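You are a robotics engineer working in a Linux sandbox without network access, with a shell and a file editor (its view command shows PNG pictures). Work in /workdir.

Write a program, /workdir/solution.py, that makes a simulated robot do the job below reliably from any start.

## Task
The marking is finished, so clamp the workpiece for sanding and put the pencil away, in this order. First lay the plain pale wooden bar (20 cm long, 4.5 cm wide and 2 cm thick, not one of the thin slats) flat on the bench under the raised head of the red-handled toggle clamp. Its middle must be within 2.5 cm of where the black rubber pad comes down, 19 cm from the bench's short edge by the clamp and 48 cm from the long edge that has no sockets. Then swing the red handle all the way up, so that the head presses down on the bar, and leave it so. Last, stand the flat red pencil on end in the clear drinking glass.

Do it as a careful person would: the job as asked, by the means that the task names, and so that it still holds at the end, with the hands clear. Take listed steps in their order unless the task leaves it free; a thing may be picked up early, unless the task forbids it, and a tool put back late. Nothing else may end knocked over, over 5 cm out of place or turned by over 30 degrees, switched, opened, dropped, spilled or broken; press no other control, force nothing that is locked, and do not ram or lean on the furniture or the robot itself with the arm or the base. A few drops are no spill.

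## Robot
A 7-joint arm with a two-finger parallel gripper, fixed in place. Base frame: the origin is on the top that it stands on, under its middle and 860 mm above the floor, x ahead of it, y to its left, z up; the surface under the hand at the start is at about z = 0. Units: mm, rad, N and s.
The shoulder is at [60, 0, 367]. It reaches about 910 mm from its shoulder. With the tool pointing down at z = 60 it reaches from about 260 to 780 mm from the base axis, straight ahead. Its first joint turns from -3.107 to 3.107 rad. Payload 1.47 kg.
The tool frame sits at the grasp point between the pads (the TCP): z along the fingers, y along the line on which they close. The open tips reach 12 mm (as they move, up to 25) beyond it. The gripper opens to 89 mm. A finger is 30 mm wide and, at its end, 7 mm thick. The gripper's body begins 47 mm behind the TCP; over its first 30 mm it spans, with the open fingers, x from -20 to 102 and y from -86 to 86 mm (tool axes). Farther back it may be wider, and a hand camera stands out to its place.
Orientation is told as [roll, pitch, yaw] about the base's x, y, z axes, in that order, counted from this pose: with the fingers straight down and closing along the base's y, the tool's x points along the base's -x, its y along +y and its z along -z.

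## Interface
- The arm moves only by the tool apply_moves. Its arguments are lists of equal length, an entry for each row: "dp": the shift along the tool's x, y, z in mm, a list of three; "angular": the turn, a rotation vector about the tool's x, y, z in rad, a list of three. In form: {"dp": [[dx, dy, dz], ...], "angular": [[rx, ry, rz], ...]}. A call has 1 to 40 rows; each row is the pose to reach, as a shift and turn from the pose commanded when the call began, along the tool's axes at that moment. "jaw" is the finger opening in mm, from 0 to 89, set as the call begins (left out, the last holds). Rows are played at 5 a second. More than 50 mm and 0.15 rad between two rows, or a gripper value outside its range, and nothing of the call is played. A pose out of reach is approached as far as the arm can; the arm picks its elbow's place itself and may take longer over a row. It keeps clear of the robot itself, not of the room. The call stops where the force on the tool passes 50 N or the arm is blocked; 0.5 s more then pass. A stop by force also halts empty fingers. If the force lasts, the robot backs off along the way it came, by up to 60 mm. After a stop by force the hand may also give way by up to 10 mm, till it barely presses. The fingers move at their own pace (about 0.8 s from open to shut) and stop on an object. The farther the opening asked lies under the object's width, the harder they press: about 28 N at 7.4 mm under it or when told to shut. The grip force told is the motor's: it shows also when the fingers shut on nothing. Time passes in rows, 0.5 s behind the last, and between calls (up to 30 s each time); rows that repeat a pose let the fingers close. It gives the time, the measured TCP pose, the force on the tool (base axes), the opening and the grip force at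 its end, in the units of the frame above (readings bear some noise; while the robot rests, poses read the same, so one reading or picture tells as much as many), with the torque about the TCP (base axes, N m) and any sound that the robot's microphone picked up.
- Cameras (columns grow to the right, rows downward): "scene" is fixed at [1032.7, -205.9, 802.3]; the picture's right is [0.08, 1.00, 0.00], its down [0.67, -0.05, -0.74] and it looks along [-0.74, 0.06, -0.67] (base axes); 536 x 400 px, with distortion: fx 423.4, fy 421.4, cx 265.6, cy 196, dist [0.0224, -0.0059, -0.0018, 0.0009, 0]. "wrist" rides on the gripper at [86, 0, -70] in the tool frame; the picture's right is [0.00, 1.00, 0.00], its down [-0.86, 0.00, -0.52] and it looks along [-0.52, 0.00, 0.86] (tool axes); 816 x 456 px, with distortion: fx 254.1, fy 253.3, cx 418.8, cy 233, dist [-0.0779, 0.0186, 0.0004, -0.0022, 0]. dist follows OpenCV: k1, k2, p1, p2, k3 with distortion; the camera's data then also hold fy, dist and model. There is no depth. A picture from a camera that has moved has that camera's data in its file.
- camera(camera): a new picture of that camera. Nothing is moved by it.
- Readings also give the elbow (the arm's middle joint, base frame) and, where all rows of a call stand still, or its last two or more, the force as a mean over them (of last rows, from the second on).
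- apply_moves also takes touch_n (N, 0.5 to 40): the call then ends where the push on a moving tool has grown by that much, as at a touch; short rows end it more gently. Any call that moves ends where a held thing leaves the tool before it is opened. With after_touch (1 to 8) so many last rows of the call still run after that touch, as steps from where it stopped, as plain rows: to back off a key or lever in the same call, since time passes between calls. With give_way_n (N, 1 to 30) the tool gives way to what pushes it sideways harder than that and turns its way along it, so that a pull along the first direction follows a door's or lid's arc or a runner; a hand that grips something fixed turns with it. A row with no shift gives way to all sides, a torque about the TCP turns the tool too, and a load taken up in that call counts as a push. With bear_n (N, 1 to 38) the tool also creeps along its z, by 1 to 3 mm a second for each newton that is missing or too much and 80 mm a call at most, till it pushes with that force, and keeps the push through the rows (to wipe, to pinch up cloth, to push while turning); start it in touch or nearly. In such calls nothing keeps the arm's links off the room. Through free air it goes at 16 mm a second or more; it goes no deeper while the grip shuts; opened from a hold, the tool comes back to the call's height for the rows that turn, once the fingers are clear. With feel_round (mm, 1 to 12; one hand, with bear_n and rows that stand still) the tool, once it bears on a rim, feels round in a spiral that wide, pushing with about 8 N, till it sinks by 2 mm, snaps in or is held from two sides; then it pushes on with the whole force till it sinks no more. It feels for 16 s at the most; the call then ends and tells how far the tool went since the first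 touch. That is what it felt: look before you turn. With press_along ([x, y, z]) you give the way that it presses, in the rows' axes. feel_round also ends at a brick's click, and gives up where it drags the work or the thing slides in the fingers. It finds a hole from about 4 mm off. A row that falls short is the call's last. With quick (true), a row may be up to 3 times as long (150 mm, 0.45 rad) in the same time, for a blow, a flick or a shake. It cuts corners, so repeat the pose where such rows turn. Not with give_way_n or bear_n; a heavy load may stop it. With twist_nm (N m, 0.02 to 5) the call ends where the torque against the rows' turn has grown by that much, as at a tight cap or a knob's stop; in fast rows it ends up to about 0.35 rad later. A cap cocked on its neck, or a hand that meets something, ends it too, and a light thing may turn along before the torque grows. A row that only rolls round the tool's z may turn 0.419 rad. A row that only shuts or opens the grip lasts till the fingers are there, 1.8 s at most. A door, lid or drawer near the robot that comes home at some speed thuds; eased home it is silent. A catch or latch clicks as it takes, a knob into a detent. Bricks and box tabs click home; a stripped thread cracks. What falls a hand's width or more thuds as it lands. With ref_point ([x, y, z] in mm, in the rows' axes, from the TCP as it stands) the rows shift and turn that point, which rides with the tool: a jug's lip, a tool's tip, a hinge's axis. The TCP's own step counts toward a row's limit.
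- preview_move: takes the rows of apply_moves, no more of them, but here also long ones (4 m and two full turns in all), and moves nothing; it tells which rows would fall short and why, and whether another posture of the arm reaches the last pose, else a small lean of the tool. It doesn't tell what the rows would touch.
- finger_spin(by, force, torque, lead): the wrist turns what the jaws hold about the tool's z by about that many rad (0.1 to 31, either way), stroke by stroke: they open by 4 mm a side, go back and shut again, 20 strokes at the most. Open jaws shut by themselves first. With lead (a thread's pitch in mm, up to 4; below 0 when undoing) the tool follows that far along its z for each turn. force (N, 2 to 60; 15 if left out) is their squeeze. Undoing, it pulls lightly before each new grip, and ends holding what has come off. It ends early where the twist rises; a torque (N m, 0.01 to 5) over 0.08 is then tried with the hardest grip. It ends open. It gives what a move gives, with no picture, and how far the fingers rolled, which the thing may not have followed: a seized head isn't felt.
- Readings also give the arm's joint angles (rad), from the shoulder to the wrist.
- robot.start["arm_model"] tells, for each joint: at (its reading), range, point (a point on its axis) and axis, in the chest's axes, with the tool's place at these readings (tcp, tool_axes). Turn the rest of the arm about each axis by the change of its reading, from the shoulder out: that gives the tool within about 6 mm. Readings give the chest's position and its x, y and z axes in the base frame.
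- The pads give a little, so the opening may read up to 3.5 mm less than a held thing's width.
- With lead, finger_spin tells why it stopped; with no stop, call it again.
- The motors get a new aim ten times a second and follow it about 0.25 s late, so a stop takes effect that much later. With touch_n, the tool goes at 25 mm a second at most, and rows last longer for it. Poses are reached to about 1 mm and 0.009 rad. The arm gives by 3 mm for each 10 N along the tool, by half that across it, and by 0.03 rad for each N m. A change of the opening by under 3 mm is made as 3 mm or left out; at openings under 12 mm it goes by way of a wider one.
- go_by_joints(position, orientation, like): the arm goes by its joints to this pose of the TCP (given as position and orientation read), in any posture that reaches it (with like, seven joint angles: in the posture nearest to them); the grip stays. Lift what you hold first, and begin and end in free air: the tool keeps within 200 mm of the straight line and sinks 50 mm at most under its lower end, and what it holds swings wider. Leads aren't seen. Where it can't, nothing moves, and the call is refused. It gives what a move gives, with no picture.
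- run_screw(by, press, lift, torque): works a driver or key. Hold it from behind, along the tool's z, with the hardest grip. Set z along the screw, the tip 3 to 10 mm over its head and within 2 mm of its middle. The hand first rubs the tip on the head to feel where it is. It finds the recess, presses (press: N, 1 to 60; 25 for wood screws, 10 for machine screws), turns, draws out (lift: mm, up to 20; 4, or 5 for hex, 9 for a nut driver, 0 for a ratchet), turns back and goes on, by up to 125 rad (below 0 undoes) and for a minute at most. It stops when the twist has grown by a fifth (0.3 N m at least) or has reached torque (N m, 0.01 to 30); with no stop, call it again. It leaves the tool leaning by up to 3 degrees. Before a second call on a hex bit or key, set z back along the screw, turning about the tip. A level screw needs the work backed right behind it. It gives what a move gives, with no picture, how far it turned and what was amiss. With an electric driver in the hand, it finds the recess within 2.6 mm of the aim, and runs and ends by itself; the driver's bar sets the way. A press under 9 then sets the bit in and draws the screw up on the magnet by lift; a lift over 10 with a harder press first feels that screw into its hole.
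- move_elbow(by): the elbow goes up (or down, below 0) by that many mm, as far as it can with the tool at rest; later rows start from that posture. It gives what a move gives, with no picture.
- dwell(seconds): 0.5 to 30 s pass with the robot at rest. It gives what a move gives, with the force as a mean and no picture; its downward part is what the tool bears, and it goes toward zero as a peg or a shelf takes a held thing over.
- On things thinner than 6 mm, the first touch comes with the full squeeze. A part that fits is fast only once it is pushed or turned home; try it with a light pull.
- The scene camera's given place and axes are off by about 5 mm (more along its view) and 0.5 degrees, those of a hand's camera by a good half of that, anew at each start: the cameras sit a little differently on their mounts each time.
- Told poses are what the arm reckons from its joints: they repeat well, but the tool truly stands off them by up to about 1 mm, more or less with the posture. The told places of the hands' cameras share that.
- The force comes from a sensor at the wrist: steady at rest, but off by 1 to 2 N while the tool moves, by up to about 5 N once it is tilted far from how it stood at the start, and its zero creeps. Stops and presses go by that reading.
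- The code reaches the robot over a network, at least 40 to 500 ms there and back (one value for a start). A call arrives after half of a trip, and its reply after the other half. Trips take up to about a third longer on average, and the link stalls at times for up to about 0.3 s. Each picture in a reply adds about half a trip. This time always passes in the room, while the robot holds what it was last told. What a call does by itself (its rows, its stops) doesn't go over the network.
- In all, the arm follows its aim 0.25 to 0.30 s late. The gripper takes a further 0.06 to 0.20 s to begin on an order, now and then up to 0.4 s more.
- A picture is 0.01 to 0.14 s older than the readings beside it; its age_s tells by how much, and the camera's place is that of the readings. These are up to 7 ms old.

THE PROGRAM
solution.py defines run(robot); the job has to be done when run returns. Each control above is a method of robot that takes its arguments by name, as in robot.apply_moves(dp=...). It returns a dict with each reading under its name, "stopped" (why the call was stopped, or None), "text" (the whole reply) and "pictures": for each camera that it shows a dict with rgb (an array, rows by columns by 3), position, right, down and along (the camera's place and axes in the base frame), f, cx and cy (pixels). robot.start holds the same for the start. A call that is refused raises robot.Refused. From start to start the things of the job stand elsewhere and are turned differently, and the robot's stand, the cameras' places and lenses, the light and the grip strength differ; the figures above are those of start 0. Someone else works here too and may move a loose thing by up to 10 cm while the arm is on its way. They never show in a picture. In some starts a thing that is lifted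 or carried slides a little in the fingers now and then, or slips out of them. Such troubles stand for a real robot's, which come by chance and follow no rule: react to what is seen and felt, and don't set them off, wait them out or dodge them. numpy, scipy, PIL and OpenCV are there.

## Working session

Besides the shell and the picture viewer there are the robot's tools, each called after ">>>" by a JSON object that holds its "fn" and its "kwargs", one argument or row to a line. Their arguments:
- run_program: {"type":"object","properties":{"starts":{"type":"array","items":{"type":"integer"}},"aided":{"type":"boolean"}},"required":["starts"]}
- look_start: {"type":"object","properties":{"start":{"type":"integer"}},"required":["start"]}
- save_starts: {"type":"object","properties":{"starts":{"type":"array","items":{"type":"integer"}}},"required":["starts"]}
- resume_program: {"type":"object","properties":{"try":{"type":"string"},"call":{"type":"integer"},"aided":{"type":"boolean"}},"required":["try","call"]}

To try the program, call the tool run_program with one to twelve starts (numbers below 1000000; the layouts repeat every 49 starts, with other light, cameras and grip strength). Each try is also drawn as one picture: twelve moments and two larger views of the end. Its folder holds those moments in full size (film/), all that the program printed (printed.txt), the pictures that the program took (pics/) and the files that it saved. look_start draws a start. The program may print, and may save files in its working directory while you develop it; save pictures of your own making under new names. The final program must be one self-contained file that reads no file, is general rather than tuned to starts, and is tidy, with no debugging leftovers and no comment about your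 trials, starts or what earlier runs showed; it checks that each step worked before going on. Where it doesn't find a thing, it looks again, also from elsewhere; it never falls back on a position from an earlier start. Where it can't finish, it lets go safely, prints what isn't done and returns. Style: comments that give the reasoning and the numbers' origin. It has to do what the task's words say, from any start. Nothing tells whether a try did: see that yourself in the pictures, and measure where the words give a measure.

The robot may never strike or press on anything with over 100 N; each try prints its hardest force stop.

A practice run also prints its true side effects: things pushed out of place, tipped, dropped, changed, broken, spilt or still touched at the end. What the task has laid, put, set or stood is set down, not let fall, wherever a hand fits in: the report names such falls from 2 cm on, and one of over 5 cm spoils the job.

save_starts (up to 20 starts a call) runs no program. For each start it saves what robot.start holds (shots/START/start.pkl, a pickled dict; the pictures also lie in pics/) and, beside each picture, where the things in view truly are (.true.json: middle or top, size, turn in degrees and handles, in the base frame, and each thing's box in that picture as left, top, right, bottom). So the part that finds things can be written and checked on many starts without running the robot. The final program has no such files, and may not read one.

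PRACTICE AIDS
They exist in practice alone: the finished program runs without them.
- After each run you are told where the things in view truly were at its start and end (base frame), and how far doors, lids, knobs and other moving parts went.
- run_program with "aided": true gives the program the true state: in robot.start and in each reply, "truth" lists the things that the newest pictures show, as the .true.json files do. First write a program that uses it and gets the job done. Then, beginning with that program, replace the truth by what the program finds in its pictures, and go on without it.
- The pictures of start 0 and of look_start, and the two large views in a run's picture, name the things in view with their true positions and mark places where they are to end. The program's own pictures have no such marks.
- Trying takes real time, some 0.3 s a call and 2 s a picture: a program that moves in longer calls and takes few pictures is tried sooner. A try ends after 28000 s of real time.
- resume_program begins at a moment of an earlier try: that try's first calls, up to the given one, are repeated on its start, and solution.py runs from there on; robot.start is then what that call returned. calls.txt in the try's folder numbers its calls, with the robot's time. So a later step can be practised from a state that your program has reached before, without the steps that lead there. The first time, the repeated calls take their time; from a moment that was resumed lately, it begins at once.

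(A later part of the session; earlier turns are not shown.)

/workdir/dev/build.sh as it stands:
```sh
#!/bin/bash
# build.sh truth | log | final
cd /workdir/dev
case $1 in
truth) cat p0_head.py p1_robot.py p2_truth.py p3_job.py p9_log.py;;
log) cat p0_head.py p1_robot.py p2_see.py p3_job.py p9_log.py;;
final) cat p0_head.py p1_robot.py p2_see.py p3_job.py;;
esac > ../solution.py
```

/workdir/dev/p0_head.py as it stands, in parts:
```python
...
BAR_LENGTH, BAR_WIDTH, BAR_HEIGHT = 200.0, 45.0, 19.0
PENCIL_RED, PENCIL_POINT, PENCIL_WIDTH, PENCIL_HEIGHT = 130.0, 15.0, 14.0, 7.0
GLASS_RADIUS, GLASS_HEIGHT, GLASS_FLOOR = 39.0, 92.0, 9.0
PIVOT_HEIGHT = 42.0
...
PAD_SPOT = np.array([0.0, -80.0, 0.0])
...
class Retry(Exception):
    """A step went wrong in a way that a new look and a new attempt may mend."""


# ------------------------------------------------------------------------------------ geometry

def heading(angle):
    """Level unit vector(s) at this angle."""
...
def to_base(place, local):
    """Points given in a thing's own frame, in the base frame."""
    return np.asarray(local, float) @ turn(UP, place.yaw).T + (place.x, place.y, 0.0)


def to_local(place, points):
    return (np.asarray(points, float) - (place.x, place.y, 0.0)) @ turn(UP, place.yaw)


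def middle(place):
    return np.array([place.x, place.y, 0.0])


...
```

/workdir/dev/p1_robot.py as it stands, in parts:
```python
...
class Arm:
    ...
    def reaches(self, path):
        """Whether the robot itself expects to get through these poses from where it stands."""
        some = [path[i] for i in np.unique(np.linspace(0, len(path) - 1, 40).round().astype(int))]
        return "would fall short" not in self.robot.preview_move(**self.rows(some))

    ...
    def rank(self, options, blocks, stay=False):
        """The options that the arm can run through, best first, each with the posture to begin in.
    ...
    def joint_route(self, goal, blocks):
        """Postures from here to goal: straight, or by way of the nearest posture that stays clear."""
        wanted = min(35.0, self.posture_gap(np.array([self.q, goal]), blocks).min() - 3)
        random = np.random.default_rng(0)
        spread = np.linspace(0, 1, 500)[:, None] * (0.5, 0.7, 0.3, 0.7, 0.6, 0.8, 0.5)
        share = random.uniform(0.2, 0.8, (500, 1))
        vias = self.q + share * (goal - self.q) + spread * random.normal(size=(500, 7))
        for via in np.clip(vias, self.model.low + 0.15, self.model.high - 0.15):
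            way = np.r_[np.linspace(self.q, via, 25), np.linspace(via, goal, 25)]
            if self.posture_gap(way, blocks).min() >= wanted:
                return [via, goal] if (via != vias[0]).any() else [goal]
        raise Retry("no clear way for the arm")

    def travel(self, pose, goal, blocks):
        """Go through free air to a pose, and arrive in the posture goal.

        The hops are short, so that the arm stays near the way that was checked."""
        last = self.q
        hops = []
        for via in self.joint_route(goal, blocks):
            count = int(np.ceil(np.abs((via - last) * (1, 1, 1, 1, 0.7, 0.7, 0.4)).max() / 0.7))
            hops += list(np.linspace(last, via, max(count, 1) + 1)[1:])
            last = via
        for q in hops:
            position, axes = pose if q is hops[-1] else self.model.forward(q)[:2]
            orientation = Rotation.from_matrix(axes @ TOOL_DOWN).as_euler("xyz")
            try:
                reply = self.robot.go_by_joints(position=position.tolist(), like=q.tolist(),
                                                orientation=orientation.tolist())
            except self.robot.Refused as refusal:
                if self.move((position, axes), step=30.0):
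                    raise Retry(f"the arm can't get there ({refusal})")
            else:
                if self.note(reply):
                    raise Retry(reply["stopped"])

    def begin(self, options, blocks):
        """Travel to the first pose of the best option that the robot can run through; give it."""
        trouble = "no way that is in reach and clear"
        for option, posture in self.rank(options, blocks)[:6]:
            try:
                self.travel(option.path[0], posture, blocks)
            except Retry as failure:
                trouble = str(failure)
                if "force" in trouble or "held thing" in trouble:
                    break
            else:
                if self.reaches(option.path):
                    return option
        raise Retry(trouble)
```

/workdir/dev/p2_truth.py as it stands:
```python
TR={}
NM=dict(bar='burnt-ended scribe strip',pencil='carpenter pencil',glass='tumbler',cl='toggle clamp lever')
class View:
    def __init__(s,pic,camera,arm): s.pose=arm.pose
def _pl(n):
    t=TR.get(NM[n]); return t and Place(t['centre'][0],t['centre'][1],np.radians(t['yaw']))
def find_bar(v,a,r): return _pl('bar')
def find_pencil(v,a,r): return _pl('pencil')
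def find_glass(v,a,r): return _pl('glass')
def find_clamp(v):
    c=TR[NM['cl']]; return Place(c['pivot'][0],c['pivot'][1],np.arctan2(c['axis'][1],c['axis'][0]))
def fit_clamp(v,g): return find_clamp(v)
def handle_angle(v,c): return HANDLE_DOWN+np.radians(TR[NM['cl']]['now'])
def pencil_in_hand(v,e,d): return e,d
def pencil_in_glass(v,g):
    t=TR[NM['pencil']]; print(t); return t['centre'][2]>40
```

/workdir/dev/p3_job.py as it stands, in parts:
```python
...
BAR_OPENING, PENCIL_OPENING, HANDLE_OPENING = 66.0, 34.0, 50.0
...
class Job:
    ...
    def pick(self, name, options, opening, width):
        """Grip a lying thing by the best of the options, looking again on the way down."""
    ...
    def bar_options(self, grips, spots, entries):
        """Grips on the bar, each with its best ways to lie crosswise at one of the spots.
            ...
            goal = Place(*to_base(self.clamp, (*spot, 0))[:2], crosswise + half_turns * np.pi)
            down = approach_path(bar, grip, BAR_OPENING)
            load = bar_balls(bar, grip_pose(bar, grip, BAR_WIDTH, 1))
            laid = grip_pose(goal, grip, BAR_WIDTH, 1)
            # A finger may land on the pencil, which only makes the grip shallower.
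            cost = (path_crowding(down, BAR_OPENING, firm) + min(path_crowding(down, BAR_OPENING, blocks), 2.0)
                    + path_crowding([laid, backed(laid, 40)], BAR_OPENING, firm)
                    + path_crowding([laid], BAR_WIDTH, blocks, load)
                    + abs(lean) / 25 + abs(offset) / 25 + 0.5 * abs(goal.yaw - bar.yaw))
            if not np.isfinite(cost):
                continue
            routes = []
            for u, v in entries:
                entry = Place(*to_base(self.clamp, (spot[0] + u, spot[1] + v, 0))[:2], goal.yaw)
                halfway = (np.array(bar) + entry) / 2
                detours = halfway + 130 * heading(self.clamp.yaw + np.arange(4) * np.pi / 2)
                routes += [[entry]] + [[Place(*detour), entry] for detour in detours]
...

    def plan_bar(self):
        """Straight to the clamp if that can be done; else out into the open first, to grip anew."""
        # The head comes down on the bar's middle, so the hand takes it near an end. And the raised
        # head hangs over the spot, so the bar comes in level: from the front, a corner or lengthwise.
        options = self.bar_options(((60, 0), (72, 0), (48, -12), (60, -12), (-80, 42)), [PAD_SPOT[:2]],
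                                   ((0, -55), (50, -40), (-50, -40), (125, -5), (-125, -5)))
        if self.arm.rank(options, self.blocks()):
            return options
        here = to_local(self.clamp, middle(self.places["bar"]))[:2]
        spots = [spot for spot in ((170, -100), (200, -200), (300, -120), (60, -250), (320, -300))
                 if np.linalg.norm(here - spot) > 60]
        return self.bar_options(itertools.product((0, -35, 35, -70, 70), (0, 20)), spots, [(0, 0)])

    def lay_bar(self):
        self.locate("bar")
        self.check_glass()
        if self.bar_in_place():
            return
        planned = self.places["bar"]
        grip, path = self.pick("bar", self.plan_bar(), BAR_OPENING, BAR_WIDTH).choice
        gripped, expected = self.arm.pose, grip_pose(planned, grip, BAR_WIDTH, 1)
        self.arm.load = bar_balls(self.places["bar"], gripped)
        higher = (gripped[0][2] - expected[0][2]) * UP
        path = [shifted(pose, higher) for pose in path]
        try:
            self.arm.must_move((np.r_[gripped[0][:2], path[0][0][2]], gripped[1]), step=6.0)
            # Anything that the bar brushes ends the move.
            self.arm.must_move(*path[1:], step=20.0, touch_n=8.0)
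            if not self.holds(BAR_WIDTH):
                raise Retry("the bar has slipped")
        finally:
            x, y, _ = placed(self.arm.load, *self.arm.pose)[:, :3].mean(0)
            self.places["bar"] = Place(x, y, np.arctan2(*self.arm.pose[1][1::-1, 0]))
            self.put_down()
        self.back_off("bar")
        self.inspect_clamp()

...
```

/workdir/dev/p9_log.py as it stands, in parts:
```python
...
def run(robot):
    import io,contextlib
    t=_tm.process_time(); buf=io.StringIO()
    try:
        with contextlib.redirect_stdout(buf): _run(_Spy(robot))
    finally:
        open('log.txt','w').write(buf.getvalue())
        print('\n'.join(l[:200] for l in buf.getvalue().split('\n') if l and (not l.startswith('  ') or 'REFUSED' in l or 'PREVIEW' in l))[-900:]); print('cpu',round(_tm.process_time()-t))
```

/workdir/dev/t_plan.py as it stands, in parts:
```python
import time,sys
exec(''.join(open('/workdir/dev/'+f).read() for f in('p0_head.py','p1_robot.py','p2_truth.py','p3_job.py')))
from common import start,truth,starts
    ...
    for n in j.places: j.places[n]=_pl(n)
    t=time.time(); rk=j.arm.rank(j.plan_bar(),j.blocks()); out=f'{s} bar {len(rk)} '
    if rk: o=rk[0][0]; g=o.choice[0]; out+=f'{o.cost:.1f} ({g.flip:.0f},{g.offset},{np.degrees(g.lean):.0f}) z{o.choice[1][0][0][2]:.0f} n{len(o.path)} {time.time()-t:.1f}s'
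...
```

>>> {"fn": "run_program", "kwargs": {
  "starts": [0,2],
  "aided": true
}}

```text
start 0: the program ran to its end; ended at 151 s after 104 calls; force stops 0; side effects: none; picture: runs/006_start0/film.png
truly, at the start (base frame, mm): burnt-ended scribe strip middle [291.0, 16.0, 10.0], turned -45.0 degrees; fitter's bench top top [750.0, -382.0, 0.0], turned -45.0 degrees; toggle clamp lever middle [313.0, 256.0, 80.0], turned to -0.0 degrees (shut 0.0, open 55.0); carpenter pencil middle [423.0, -320.0, 4.0], turned 45.0 degrees; tumbler middle [528.0, -474.0, 46.0], turned 125.0 degrees; countertop template strip middle [497.0, -167.0, 3.0], turned -45.0 degrees; screwdriver bit middle [556.0, -315.0, 19.0], turned to 0.0 degrees (shut 0.0, open 360.0); screwdriver direction switch middle [612.0, -354.0, 42.0], slid to 8.0 (shut 0.0, open 16.0); glue gun switch middle [797.0, -45.0, 211.0], slid to 0.0 (shut 0.0, open 12.0); hot glue gun trigger middle [781.0, -94.0, 146.0], turned to -0.0 degrees (shut 0.0, open 18.0); left cleat screw middle [706.0, -269.0, 46.0], slid to 0.0 (shut 0.0, open 17.0)
truly, at the end (base frame, mm): burnt-ended scribe strip middle [241.0, 184.0, 9.0], turned -45.0 degrees; fitter's bench top top [750.0, -382.0, 0.0], turned -45.0 degrees; toggle clamp lever middle [285.0, 228.0, 83.0], turned to 54.1 degrees (shut 0.0, open 55.0); carpenter pencil middle [539.0, -499.0, 80.0], turned 111.0 degrees; tumbler middle [528.0, -474.0, 46.0], turned 125.0 degrees; screwdriver direction switch middle [612.0, -354.0, 42.0], slid to 8.0 (shut 0.0, open 16.0); screwdriver bit middle [556.0, -315.0, 19.0], turned to 0.0 degrees (shut 0.0, open 360.0); push-start screwdriver middle [647.0, -374.0, 19.0], turned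 142.0 degrees; screwdriver cell middle [733.0, -430.0, 19.0], turned 147.0 degrees; left cleat screw middle [706.0, -269.0, 46.0], slid to 0.0 (shut 0.0, open 17.0); middle cleat screw middle [781.0, -350.0, 46.0], slid to 0.0 (shut 0.0, open 17.0); countertop template strip middle [497.0, -167.0, 3.0], turned -45.0 degrees; island cleat middle [781.0, -350.0, 19.0], turned -47.0 degrees; spare sanding plate middle [782.0, -541.0, 2.0], turned -38.0 degrees
truly, parts that move: toggle clamp lever turns from 0 (shut) to 55 (open) degrees: -0 at the start, -0 to 54.2 on the way, 54.1 at the end; screwdriver bit turns from 0 (shut) to 360 (open) degrees: 0 at the start, 0 to 0 on the way, 0 at the end; screwdriver direction switch slides from 0 (shut) to 16 (open) mm: 8 at the start, 8 to 8 on the way, 8 at the end; glue gun switch slides from 0 (shut) to 12 (open) mm: 0 at the start, 0 to 0 on the way, 0 at the end; hot glue gun trigger turns from 0 (shut) to 18 (open) degrees: -0 at the start, -0 to -0 on the way, -0 at the end; left cleat screw slides from 0 (shut) to 17 (open) mm: 0 at the start, 0 to 0 on the way, 0 at the end; outlet test button slides from 0 (shut) to 3 (open) mm: -0 at the start, -0 to -0 on the way, -0 at the end; outlet reset button slides from 0 (shut) to 3 (open) mm: -0 at the start, -0 to -0 on the way, -0 at the end
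{'name': 'carpenter pencil', 'centre': [539.0, -499.0, 80.0], 'size': [145.0, 14.0, 7.0], 'yaw': 111.0, 'tilt': 67, 'foot_top_z': [12.0, 148.0]}
The job is done.
cpu 8

start 2: the program ran to its end; ended at 213 s after 179 calls; force stops 0; side effects: none; picture: runs/006_start2/film.png
truly, at the start (base frame, mm): burnt-ended scribe strip middle [313.0, -370.0, 10.0], turned 180.0 degrees; fitter's bench top top [0.0, -260.0, 0.0], turned 180.0 degrees; toggle clamp lever middle [760.0, -403.0, 80.0], turned to -0.0 degrees (shut 0.0, open 55.0); carpenter pencil middle [630.0, 25.0, 4.0], turned -138.0 degrees; tumbler middle [238.0, -104.0, 46.0], turned -57.0 degrees; glue gun switch middle [204.0, -531.0, 211.0], slid to 0.0 (shut 0.0, open 12.0); countertop template strip middle [330.0, -269.0, 3.0], turned 180.0 degrees; hot glue gun middle [191.0, -512.0, 130.0], turned -160.0 degrees; screwdriver bit middle [184.0, -170.0, 19.0], turned to 0.0 degrees (shut 0.0, open 360.0)
truly, at the end (base frame, mm): burnt-ended scribe strip middle [761.0, -300.0, 9.0], turned 0.0 degrees; fitter's bench top top [0.0, -260.0, 0.0], turned 180.0 degrees; toggle clamp lever middle [760.0, -363.0, 83.0], turned to 54.1 degrees (shut 0.0, open 55.0); carpenter pencil middle [210.0, -108.0, 82.0], turned -174.0 degrees; tumbler middle [238.0, -104.0, 46.0], turned -57.0 degrees; screwdriver bit middle [184.0, -170.0, 19.0], turned to 0.0 degrees (shut 0.0, open 360.0); screwdriver direction switch middle [117.0, -182.0, 42.0], slid to 8.0 (shut 0.0, open 16.0); countertop template strip middle [330.0, -269.0, 3.0], turned 180.0 degrees; push-start screwdriver middle [78.0, -193.0, 19.0], turned 7.0 degrees; left cleat screw middle [110.0, -309.0,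 46.0], slid to 0.0 (shut 0.0, open 17.0); screwdriver cell middle [-22.0, -214.0, 19.0], turned 12.0 degrees; middle cleat screw middle [0.0, -305.0, 46.0], slid to 0.0 (shut 0.0, open 17.0); hot glue gun trigger middle [181.0, -486.0, 146.0], turned to -0.0 degrees (shut 0.0, open 18.0); island cleat middle [0.0, -305.0, 19.0], turned 178.0 degrees
truly, parts that move: toggle clamp lever turns from 0 (shut) to 55 (open) degrees: -0 at the start, -0 to 54.2 on the way, 54.1 at the end; glue gun switch slides from 0 (shut) to 12 (open) mm: 0 at the start, 0 to 0 on the way, 0 at the end; screwdriver bit turns from 0 (shut) to 360 (open) degrees: 0 at the start, 0 to 0 on the way, 0 at the end; left cleat screw slides from 0 (shut) to 17 (open) mm: 0 at the start, 0 to 0 on the way, 0 at the end; screwdriver direction switch slides from 0 (shut) to 16 (open) mm: 8 at the start, 8 to 8 on the way, 8 at the end; outlet reset button slides from 0 (shut) to 3 (open) mm: -0 at the start, -0 to -0 on the way, -0 at the end; outlet test button slides from 0 (shut) to 3 (open) mm: -0 at the start, -0 to -0 on the way, -0 at the end; middle cleat screw slides from 0 (shut) to 17 (open) mm: 0 at the start, 0 to 0 on the way, 0 at the end
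would fall short: row 26, 27, 28 (row 26: joint 7 at its end (1 is at the shoulder); short by 24.0 mm and 0.0 rad; another posture of the arm reaches the last 
  #62 lay_bar/pick/begin/reaches PREVIEW would fall short: row 22, 23, 24 (row 22: joint 7 at its end (1 is at the shoulder); short by 19.0 mm and 0.0 rad; another posture of the arm reaches the last 
  #64 lay_bar/pick/begin/reaches PREVIEW would fall short: row 26, 27 (row 26: joint 7 at its end (1 is at the shoulder); short by 34.0 mm and 0.0 rad; another posture of the arm reaches the last pose
lay_bar: no way that is in reach and clear
lay_bar: the bar has been moved
lay_bar: stopped in row 27: the held thing left the tool; the commanded pose is now the measured one
{'name': 'carpenter pencil', 'centre': [210.0, -108.0, 82.0], 'size': [145.0, 14.0, 7.0], 'yaw': -174.0, 'tilt': 70, 'foot_top_z': [12.0, 151.0]}
The job is done.
cpu 21
```

```bash
cd /workdir
cut -c1-175 runs/006_start2/log.txt | sed -n '48,135p' | grep -v PIC | sed 's/lay_bar/LB/; s/\.\([0-9]\), /.\1,/g'| cut -c1-170 | head -70
```

```text
  #55 LB/pick/begin/travel go_by t=49.4 p=[385.0,-369.8,129.8] F=[0.3,0.2,-0.1] w=65.9 q=[-0.8,0.4,-0.1,2.2,0.1,0.6,-0.9]  
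  #56 LB/pick/begin/reaches PREVIEW would fall short: row 22, 23 (row 22: joint 7 at its end (1 is at the shoulder); short by 34.0 mm and 0.0 rad; another posture of the 
  #57 LB/pick/begin/travel go_by t=50.3 p=[385.0,-369.8,129.8] F=[0.4,0.2,-0.4] w=65.9 q=[-0.8,0.4,-0.1,2.2,0.1,0.6,-0.9]  
  #58 LB/pick/begin/reaches PREVIEW would fall short: row 26, 27 (row 26: joint 7 at its end (1 is at the shoulder); short by 34.0 mm and 0.0 rad; another posture of the 
  #59 LB/pick/begin/travel go_by t=51.1 p=[385.0,-369.8,129.8] F=[0.5,0.2,-0.2] w=65.9 q=[-0.8,0.4,-0.1,2.2,0.1,0.6,-0.9]  
  #60 LB/pick/begin/reaches PREVIEW would fall short: row 26, 27, 28 (row 26: joint 7 at its end (1 is at the shoulder); short by 24.0 mm and 0.0 rad; another posture of 
  #61 LB/pick/begin/travel go_by t=51.9 p=[385.0,-369.8,129.8] F=[0.5,0.1,-0.2] w=65.9 q=[-0.8,0.4,-0.1,2.2,0.1,0.6,-0.9]  
  #62 LB/pick/begin/reaches PREVIEW would fall short: row 22, 23, 24 (row 22: joint 7 at its end (1 is at the shoulder); short by 19.0 mm and 0.0 rad; another posture of 
  #63 LB/pick/begin/travel go_by t=52.8 p=[385.0,-369.8,129.8] F=[0.4,0.3,-0.3] w=65.9 q=[-0.8,0.4,-0.1,2.2,0.1,0.6,-0.9]  
  #64 LB/pick/begin/reaches PREVIEW would fall short: row 26, 27 (row 26: joint 7 at its end (1 is at the shoulder); short by 34.0 mm and 0.0 rad; another posture of the 
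LB: no way that is in reach and clear
  #66 recover/back_off apply t=55.0 p=[385.1,-370.0,239.8] F=[0.3,-0.1,0.0] w=65.9 q=[-0.8,0.2,-0.1,2.1,0.0,0.9,-0.9]  
  #67 LB/locate/look_down_on/begin/travel go_by t=57.5 p=[278.4,-390.0,226.4] F=[0.4,-0.1,-0.4] w=65.9 q=[-1.2,0.2,-0.1,2.2,0.6,1.0,-2.2]  
  #72 LB/pick/set_jaw apply t=61.0 p=[278.5,-390.0,226.4] F=[0.5,-0.3,-0.3] w=65.9 q=[-1.2,0.2,-0.1,2.2,0.6,1.0,-2.2]  
  #73 LB/pick/begin/travel go_by t=62.8 p=[326.1,-386.2,180.3] F=[0.0,0.1,-0.4] w=65.9 q=[-1.0,0.3,-0.0,2.2,0.3,0.8,-1.5]  
  #74 LB/pick/begin/travel go_by t=64.3 p=[385.1,-370.5,129.5] F=[0.0,-0.1,-0.3] w=65.9 q=[-0.8,0.4,-0.1,2.2,0.1,0.6,-0.9]  
  #76 LB/pick apply t=65.1 p=[384.5,-369.5,129.4] F=[0.5,0.1,-0.2] w=65.9 q=[-0.8,0.4,-0.1,2.2,0.1,0.6,-0.9]  
  #78 LB/pick apply t=66.8 p=[385.2,-369.7,64.4] F=[0.3,0.1,0.1] w=65.9 q=[-0.8,0.6,-0.1,2.1,0.1,0.4,-0.9]  
LB: the bar has been moved
  #81 recover/back_off apply t=69.1 p=[385.1,-369.8,174.8] F=[0.2,0.1,-0.3] w=65.9 q=[-0.8,0.3,-0.1,2.1,0.0,0.7,-0.9]  
  #82 LB/locate/look_down_on/begin/travel go_by t=70.7 p=[292.8,-410.2,240.3] F=[0.4,0.1,-0.1] w=65.9 q=[-1.0,0.1,-0.1,2.3,0.4,0.7,-1.4]  
  #87 LB/pick/set_jaw apply t=74.2 p=[293.1,-409.8,240.2] F=[0.2,0.0,0.0] w=65.9 q=[-1.0,0.1,-0.1,2.3,0.4,0.7,-1.4]  
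  #88 LB/pick/begin/travel go_by t=75.9 p=[434.7,-416.6,129.1] F=[-0.2,0.8,-0.2] w=65.9 q=[-0.8,0.6,-0.1,1.9,0.1,0.7,-0.9]  
  #90 LB/pick apply t=76.7 p=[434.7,-416.2,129.4] F=[0.0,0.3,-0.3] w=65.9 q=[-0.8,0.6,-0.1,1.9,0.1,0.7,-0.9]  
  #92 LB/pick apply t=78.4 p=[436.2,-416.5,65.5] F=[0.4,-0.1,0.1] w=65.9 q=[-0.8,0.7,-0.1,1.8,0.1,0.6,-0.9]  
  #94 LB/pick apply t=79.5 p=[434.6,-415.6,46.9] F=[0.5,0.5,0.3] w=65.9 q=[-0.8,0.8,-0.1,1.8,0.1,0.5,-0.9]  
  #95 LB/pick/feel_down apply t=83.4 p=[434.6,-416.2,20.0] F=[0.2,0.7,0.8] w=65.9 q=[-0.8,0.8,-0.1,1.8,0.1,0.5,-0.9]  stopped in row 16: the force on the tool c
  #96 LB/pick apply t=84.2 p=[434.3,-415.9,24.1] F=[0.4,0.0,0.0] w=65.9 q=[-0.8,0.8,-0.1,1.8,0.1,0.5,-0.9]  
  #97 LB/pick/set_jaw apply t=85.8 p=[434.3,-416.0,24.3] F=[0.4,0.5,0.5] w=45.2 q=[-0.8,0.8,-0.0,1.8,0.1,0.5,-0.9]  
  #98 LB apply t=87.0 p=[434.2,-415.7,42.8] F=[0.4,0.0,-0.9] w=45.2 q=[-0.8,0.8,-0.1,1.8,0.1,0.5,-0.9]  
  #99 LB apply t=95.5 p=[595.5,-359.1,43.4] F=[0.1,0.1,-0.1] w=0.0 q=[-0.3,1.1,-0.4,1.3,0.5,0.8,1.3]  stopped in row 27: the held thing left the tool; the comma
  #100 LB/put_down/set_jaw apply t=96.6 p=[595.5,-360.5,43.4] F=[-0.3,0.2,0.5] w=33.9 q=[-0.3,1.1,-0.4,1.3,0.5,0.8,1.3]  
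LB: stopped in row 27: the held thing left the tool; the commanded pose is now the measured one
  #102 recover/back_off apply t=98.9 p=[595.5,-359.5,153.0] F=[0.3,0.1,-0.3] w=33.9 q=[-0.2,0.9,-0.5,1.4,0.5,1.0,1.3]  
  #103 LB/locate/look_down_on/begin/travel go_by t=101.4 p=[635.3,-235.0,240.0] F=[0.0,0.4,-0.1] w=33.9 q=[-0.2,0.5,-0.2,1.6,-0.2,0.9,1.4]  
  #108 LB/pick/set_jaw apply t=107.4 p=[635.4,-234.9,240.0] F=[0.0,0.2,-0.3] w=65.9 q=[-0.2,0.5,-0.2,1.6,-0.2,0.9,1.4]  
  #109 LB/pick/begin/travel go_by t=109.1 p=[607.1,-380.2,130.0] F=[0.5,0.3,-0.3] w=65.9 q=[-0.5,0.9,-0.2,1.3,0.2,1.0,1.5]  
  #111 LB/pick apply t=109.9 p=[606.4,-380.6,129.4] F=[0.2,0.0,0.1] w=65.9 q=[-0.5,0.9,-0.2,1.2,0.2,1.0,1.5]  
  #113 LB/pick apply t=111.7 p=[606.9,-380.0,63.9] F=[0.2,0.1,-0.3] w=65.9 q=[-0.5,1.0,-0.2,1.2,0.2,0.9,1.5]  
  #115 LB/pick apply t=112.8 p=[606.7,-380.6,47.4] F=[0.3,0.1,0.0] w=65.9 q=[-0.5,1.1,-0.2,1.2,0.2,0.9,1.4]  
  #116 LB/pick/feel_down apply t=116.8 p=[606.5,-381.2,19.7] F=[0.1,0.6,0.6] w=65.9 q=[-0.5,1.1,-0.1,1.2,0.2,0.8,1.4]  stopped in row 16: the force on the tool 
  #117 LB/pick apply t=117.6 p=[606.4,-381.1,24.3] F=[0.2,0.3,-0.1] w=65.9 q=[-0.5,1.1,-0.1,1.2,0.2,0.8,1.4]  
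  #118 LB/pick/set_jaw apply t=119.3 p=[606.6,-381.3,24.5] F=[0.2,-0.1,-0.2] w=45.2 q=[-0.5,1.1,-0.2,1.2,0.2,0.8,1.4]  
  #119 LB apply t=120.4 p=[606.5,-380.3,42.2] F=[-0.1,-0.2,-0.9] w=45.2 q=[-0.5,1.1,-0.2,1.2,0.2,0.8,1.4]  
  #120 LB apply t=130.1 p=[688.3,-300.2,42.6] F=[0.3,0.3,-0.9] w=44.9 q=[-0.3,1.3,-0.4,0.9,0.4,1.0,2.5]  
  #121 LB/put_down/feel_down apply t=133.2 p=[688.9,-300.5,24.6] F=[0.6,-0.1,0.1] w=44.9 q=[-0.3,1.3,-0.3,0.9,0.4,1.0,2.5]  stopped in row 12: the force on the 
  #122 LB/put_down/set_jaw apply t=134.3 p=[688.8,-300.5,24.5] F=[0.3,-0.1,0.0] w=65.1 q=[-0.3,1.3,-0.3,0.9,0.4,1.0,2.5]  
  #124 LB/back_off apply t=136.7 p=[688.0,-300.4,134.0] F=[0.0,0.3,-0.1] w=65.1 q=[-0.2,1.1,-0.4,1.0,0.4,1.1,2.5]  
  #125 LB/inspect_clamp/look_down_on/begin/travel go_by t=138.5 p=[700.0,-311.2,192.3] F=[0.3,0.3,0.2] w=65.1 q=[-0.3,1.0,-0.3,1.0,0.2,1.1,1.9]  
  #126 LB/inspect_clamp/look_down_on/begin/travel go_by t=140.6 p=[727.6,-293.9,229.8] F=[0.2,0.4,0.0] w=65.1 q=[-0.3,0.9,-0.2,1.1,-0.0,1.0,0.7]  
  #129 shut_clamp/swing_handle/set_jaw apply t=141.9 p=[727.6,-293.7,229.9] F=[0.2,0.3,-0.1] w=50.3 q=[-0.3,0.9,-0.2,1.1,-0.0,1.0,0.7]  
  #130 shut_clamp/swing_handle/begin/travel go_by t=144.8 p=[706.2,-435.7,164.5] F=[0.0,0.3,0.2] w=50.3 q=[-0.7,1.0,0.2,1.4,0.2,0.0,0.5]  
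  #132 shut_clamp/swing_handle apply t=146.1 p=[731.4,-447.2,135.4] F=[0.5,0.2,0.8] w=50.3 q=[-0.7,1.1,0.1,1.2,0.2,0.1,0.5]  
  #133 shut_clamp/swing_handle apply t=148.4 p=[754.9,-459.0,104.0] F=[0.4,0.0,0.2] w=50.3 q=[-0.6,1.3,0.1,0.9,0.2,0.2,0.5]  
  #134 shut_clamp/swing_handle/set_jaw apply t=150.2 p=[754.4,-459.4,103.6] F=[-1.7,-0.9,0.2] w=25.0 q=[-0.6,1.3,0.1,0.9,0.2,0.2,0.5]  
  #135 shut_clamp/swing_handle apply t=153.9 p=[757.7,-381.0,146.0] F=[11.3,-13.8,-5.1] w=25.0 q=[0.1,1.4,-0.9,1.4,0.3,-0.2,0.8]  
  #136 shut_clamp/swing_handle/set_jaw apply t=155.5 p=[757.6,-381.2,146.0] F=[-0.2,0.1,0.2] w=50.3 q=[0.1,1.4,-0.9,1.4,0.3,-0.2,0.8]  
  #137 shut_clamp/swing_handle apply t=157.3 p=[712.8,-319.8,186.2] F=[-0.1,0.0,0.1] w=50.3 q=[0.4,1.1,-0.9,1.8,0.3,-0.3,0.7]  
  #138 shut_clamp/swing_handle/inspect_clamp/look_down_on/begin/travel go_by t=158.7 p=[714.0,-358.1,243.1] F=[-0.1,0.0,0.5] w=50.3 q=[0.1,0.9,-0.6,1.7,0.4,-0.1,0.4]
  #139 shut_clamp/swing_handle/inspect_clamp/look_down_on/begin/travel go_by t=160.0 p=[726.3,-330.2,216.5] F=[-0.6,0.1,0.0] w=50.3 q=[-0.3,0.8,-0.2,1.5,0.2,0.4,-0.1
  #142 take_pencil/locate/look_down_on/begin/travel go_by t=162.6 p=[457.7,-315.4,229.0] F=[0.3,0.2,0.0] w=50.3 q=[-0.6,0.2,-0.2,2.1,0.3,0.8,-1.4]  
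  #143 take_pencil/locate/look_down_on/begin/travel go_by t=164.8 p=[238.0,-143.2,226.7] F=[0.3,-0.2,0.1] w=50.3 q=[-0.8,-0.3,-0.2,2.7,0.3,1.2,-2.7]  
  #146 take_pencil/locate/look_down_on/begin/travel go_by t=167.2 p=[427.9,-169.6,248.9] F=[0.0,-0.1,0.1] w=50.3 q=[-0.6,0.1,0.0,2.2,0.3,1.1,-2.3]  
  #147 take_pencil/locate/look_down_on/begin/travel go_by t=168.6 p=[630.1,-40.1,240.5] F=[0.4,-0.1,0.0] w=50.3 q=[-0.2,0.5,0.1,1.7,0.3,1.1,-1.9]  
  #150 take_pencil/pick/set_jaw apply t=171.1 p=[629.7,-40.2,240.3] F=[0.1,-0.1,-0.1] w=34.3 q=[-0.2,0.5,0.1,1.7,0.3,1.1,-1.9]  
  #151 take_pencil/pick/begin/travel go_by t=172.4 p=[636.3,13.9,199.5] F=[0.4,-0.4,0.0] w=34.3 q=[-0.2,0.4,0.1,2.0,0.8,0.7,-2.0]  
  #152 take_pencil/pick/begin/travel go_by t=173.8 p=[592.9,-7.9,138.7] F=[0.3,-0.3,-0.1] w=34.3 q=[-0.2,0.4,0.1,2.2,1.4,0.4,-2.1]  
  #154 take_pencil/pick apply t=174.7 p=[592.7,-9.0,138.3] F=[0.2,0.0,0.1] w=34.3 q=[-0.2,0.4,0.1,2.2,1.3,0.4,-2.1]  
```

View /workdir/runs/006_start2/film.png

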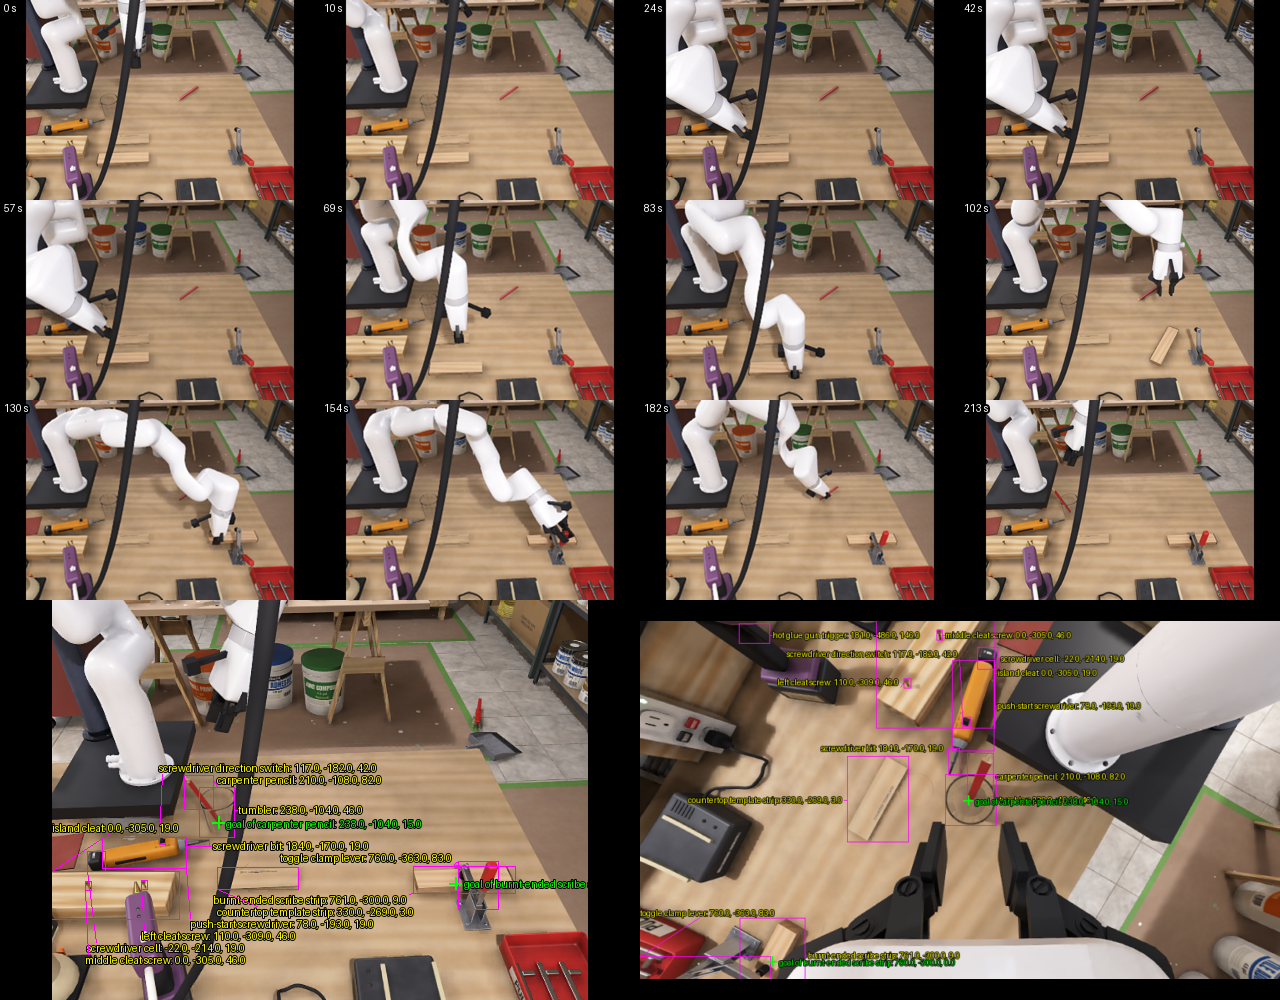

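```bash
cd /workdir/dev; python3 - <<'E'
s=open('p1_robot.py').read()
a=s.index('    def begin(')
s=s[:a]+'''    def begin(self, options, blocks):
        """Travel to the first pose of the best option that the robot can run through; give it."""
        trouble, trips, standing_at = "no way that is in reach and clear", 0, None
        for option, posture in self.rank(options, blocks)[:30]:
            if standing_at is None or np.abs(posture - standing_at).max() > 0.05:
                trips += 1
                if trips > 4:
                    break
                standing_at = None
                try:
                    self.travel(option.path[0], posture, blocks)
                except NoWay as failure:
                    trouble = str(failure)
                    continue
                standing_at = posture
            if len(option.path) == 1 or self.reaches(option.path):
                return option
        raise NoWay(trouble)


'''
s=s.replace('raise Retry("no clear way for the arm")','raise NoWay("no clear way for the arm")').replace('raise Retry(f"the arm can\'t get there','raise NoWay(f"the arm can\'t get there')
open('p1_robot.py','w').write(s)
s=open('p0_head.py').read()
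s=s.replace('''may mend."""
''','''may mend."""


class NoWay(Retry):
    """None of the ways that were considered is both in reach and clear."""
''').replace('39.0, 92.0, 9.0','39.0, 92.0, 12.0')
open('p0_head.py','w').write(s)
s=open('p3_job.py').read()
a=s.index('    def plan_bar('); b=s.index('    def lay_bar(')
s=s[:a]+'''    def bar_to_clamp(self):
        """The head comes down on the bar's middle, so the hand takes it near an end. And the raised
        head hangs over the spot, so the bar comes in level: from the front, a corner or lengthwise."""
        return self.bar_options(((60, 0), (70, 0), (48, -12), (60, -12), (-80, 42)), [PAD_SPOT[:2]],
                                ((0, -55), (50, -40), (-50, -40), (125, -5), (-125, -5)))

    def bar_to_open_bench(self):
        """Any grip will do to bring the bar to a spot where it can be taken anew."""
        here = to_local(self.clamp, middle(self.places["bar"]))[:2]
        spots = [spot for spot in ((150, -100), (200, -200), (300, -120), (60, -250), (320, -300))
                 if np.linalg.norm(here - spot) > 60]
        options = self.bar_options(itertools.product((0, -35, 35, -70, 70), (0, 20)), spots, [(0, 0)])
        pad = to_base(self.clamp, PAD_SPOT)
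        return [o._replace(cost=o.cost + np.linalg.norm(o.path[-1][0] - pad) / 100) for o in options]

'''+s[b:]
s=s.replace('''        grip, path = self.pick("bar", self.plan_bar(), BAR_OPENING, BAR_WIDTH).choice
''','''        try:
            grip, path = self.pick("bar", self.bar_to_clamp(), BAR_OPENING, BAR_WIDTH).choice
        except NoWay:
            grip, path = self.pick("bar", self.bar_to_open_bench(), BAR_OPENING, BAR_WIDTH).choice
''').replace("abs(offset) / 25","abs(offset) / 15")
open('p3_job.py','w').write(s)
s=open('t_plan.py').read().replace('j.plan_bar()','j.bar_to_clamp()'); open('t_plan.py','w').write(s)
s=open('p9_log.py').read().replace(" or 'PREVIEW' in l","");open('p9_log.py','w').write(s)
E
./build.sh truth
```

```text
(no output)
```

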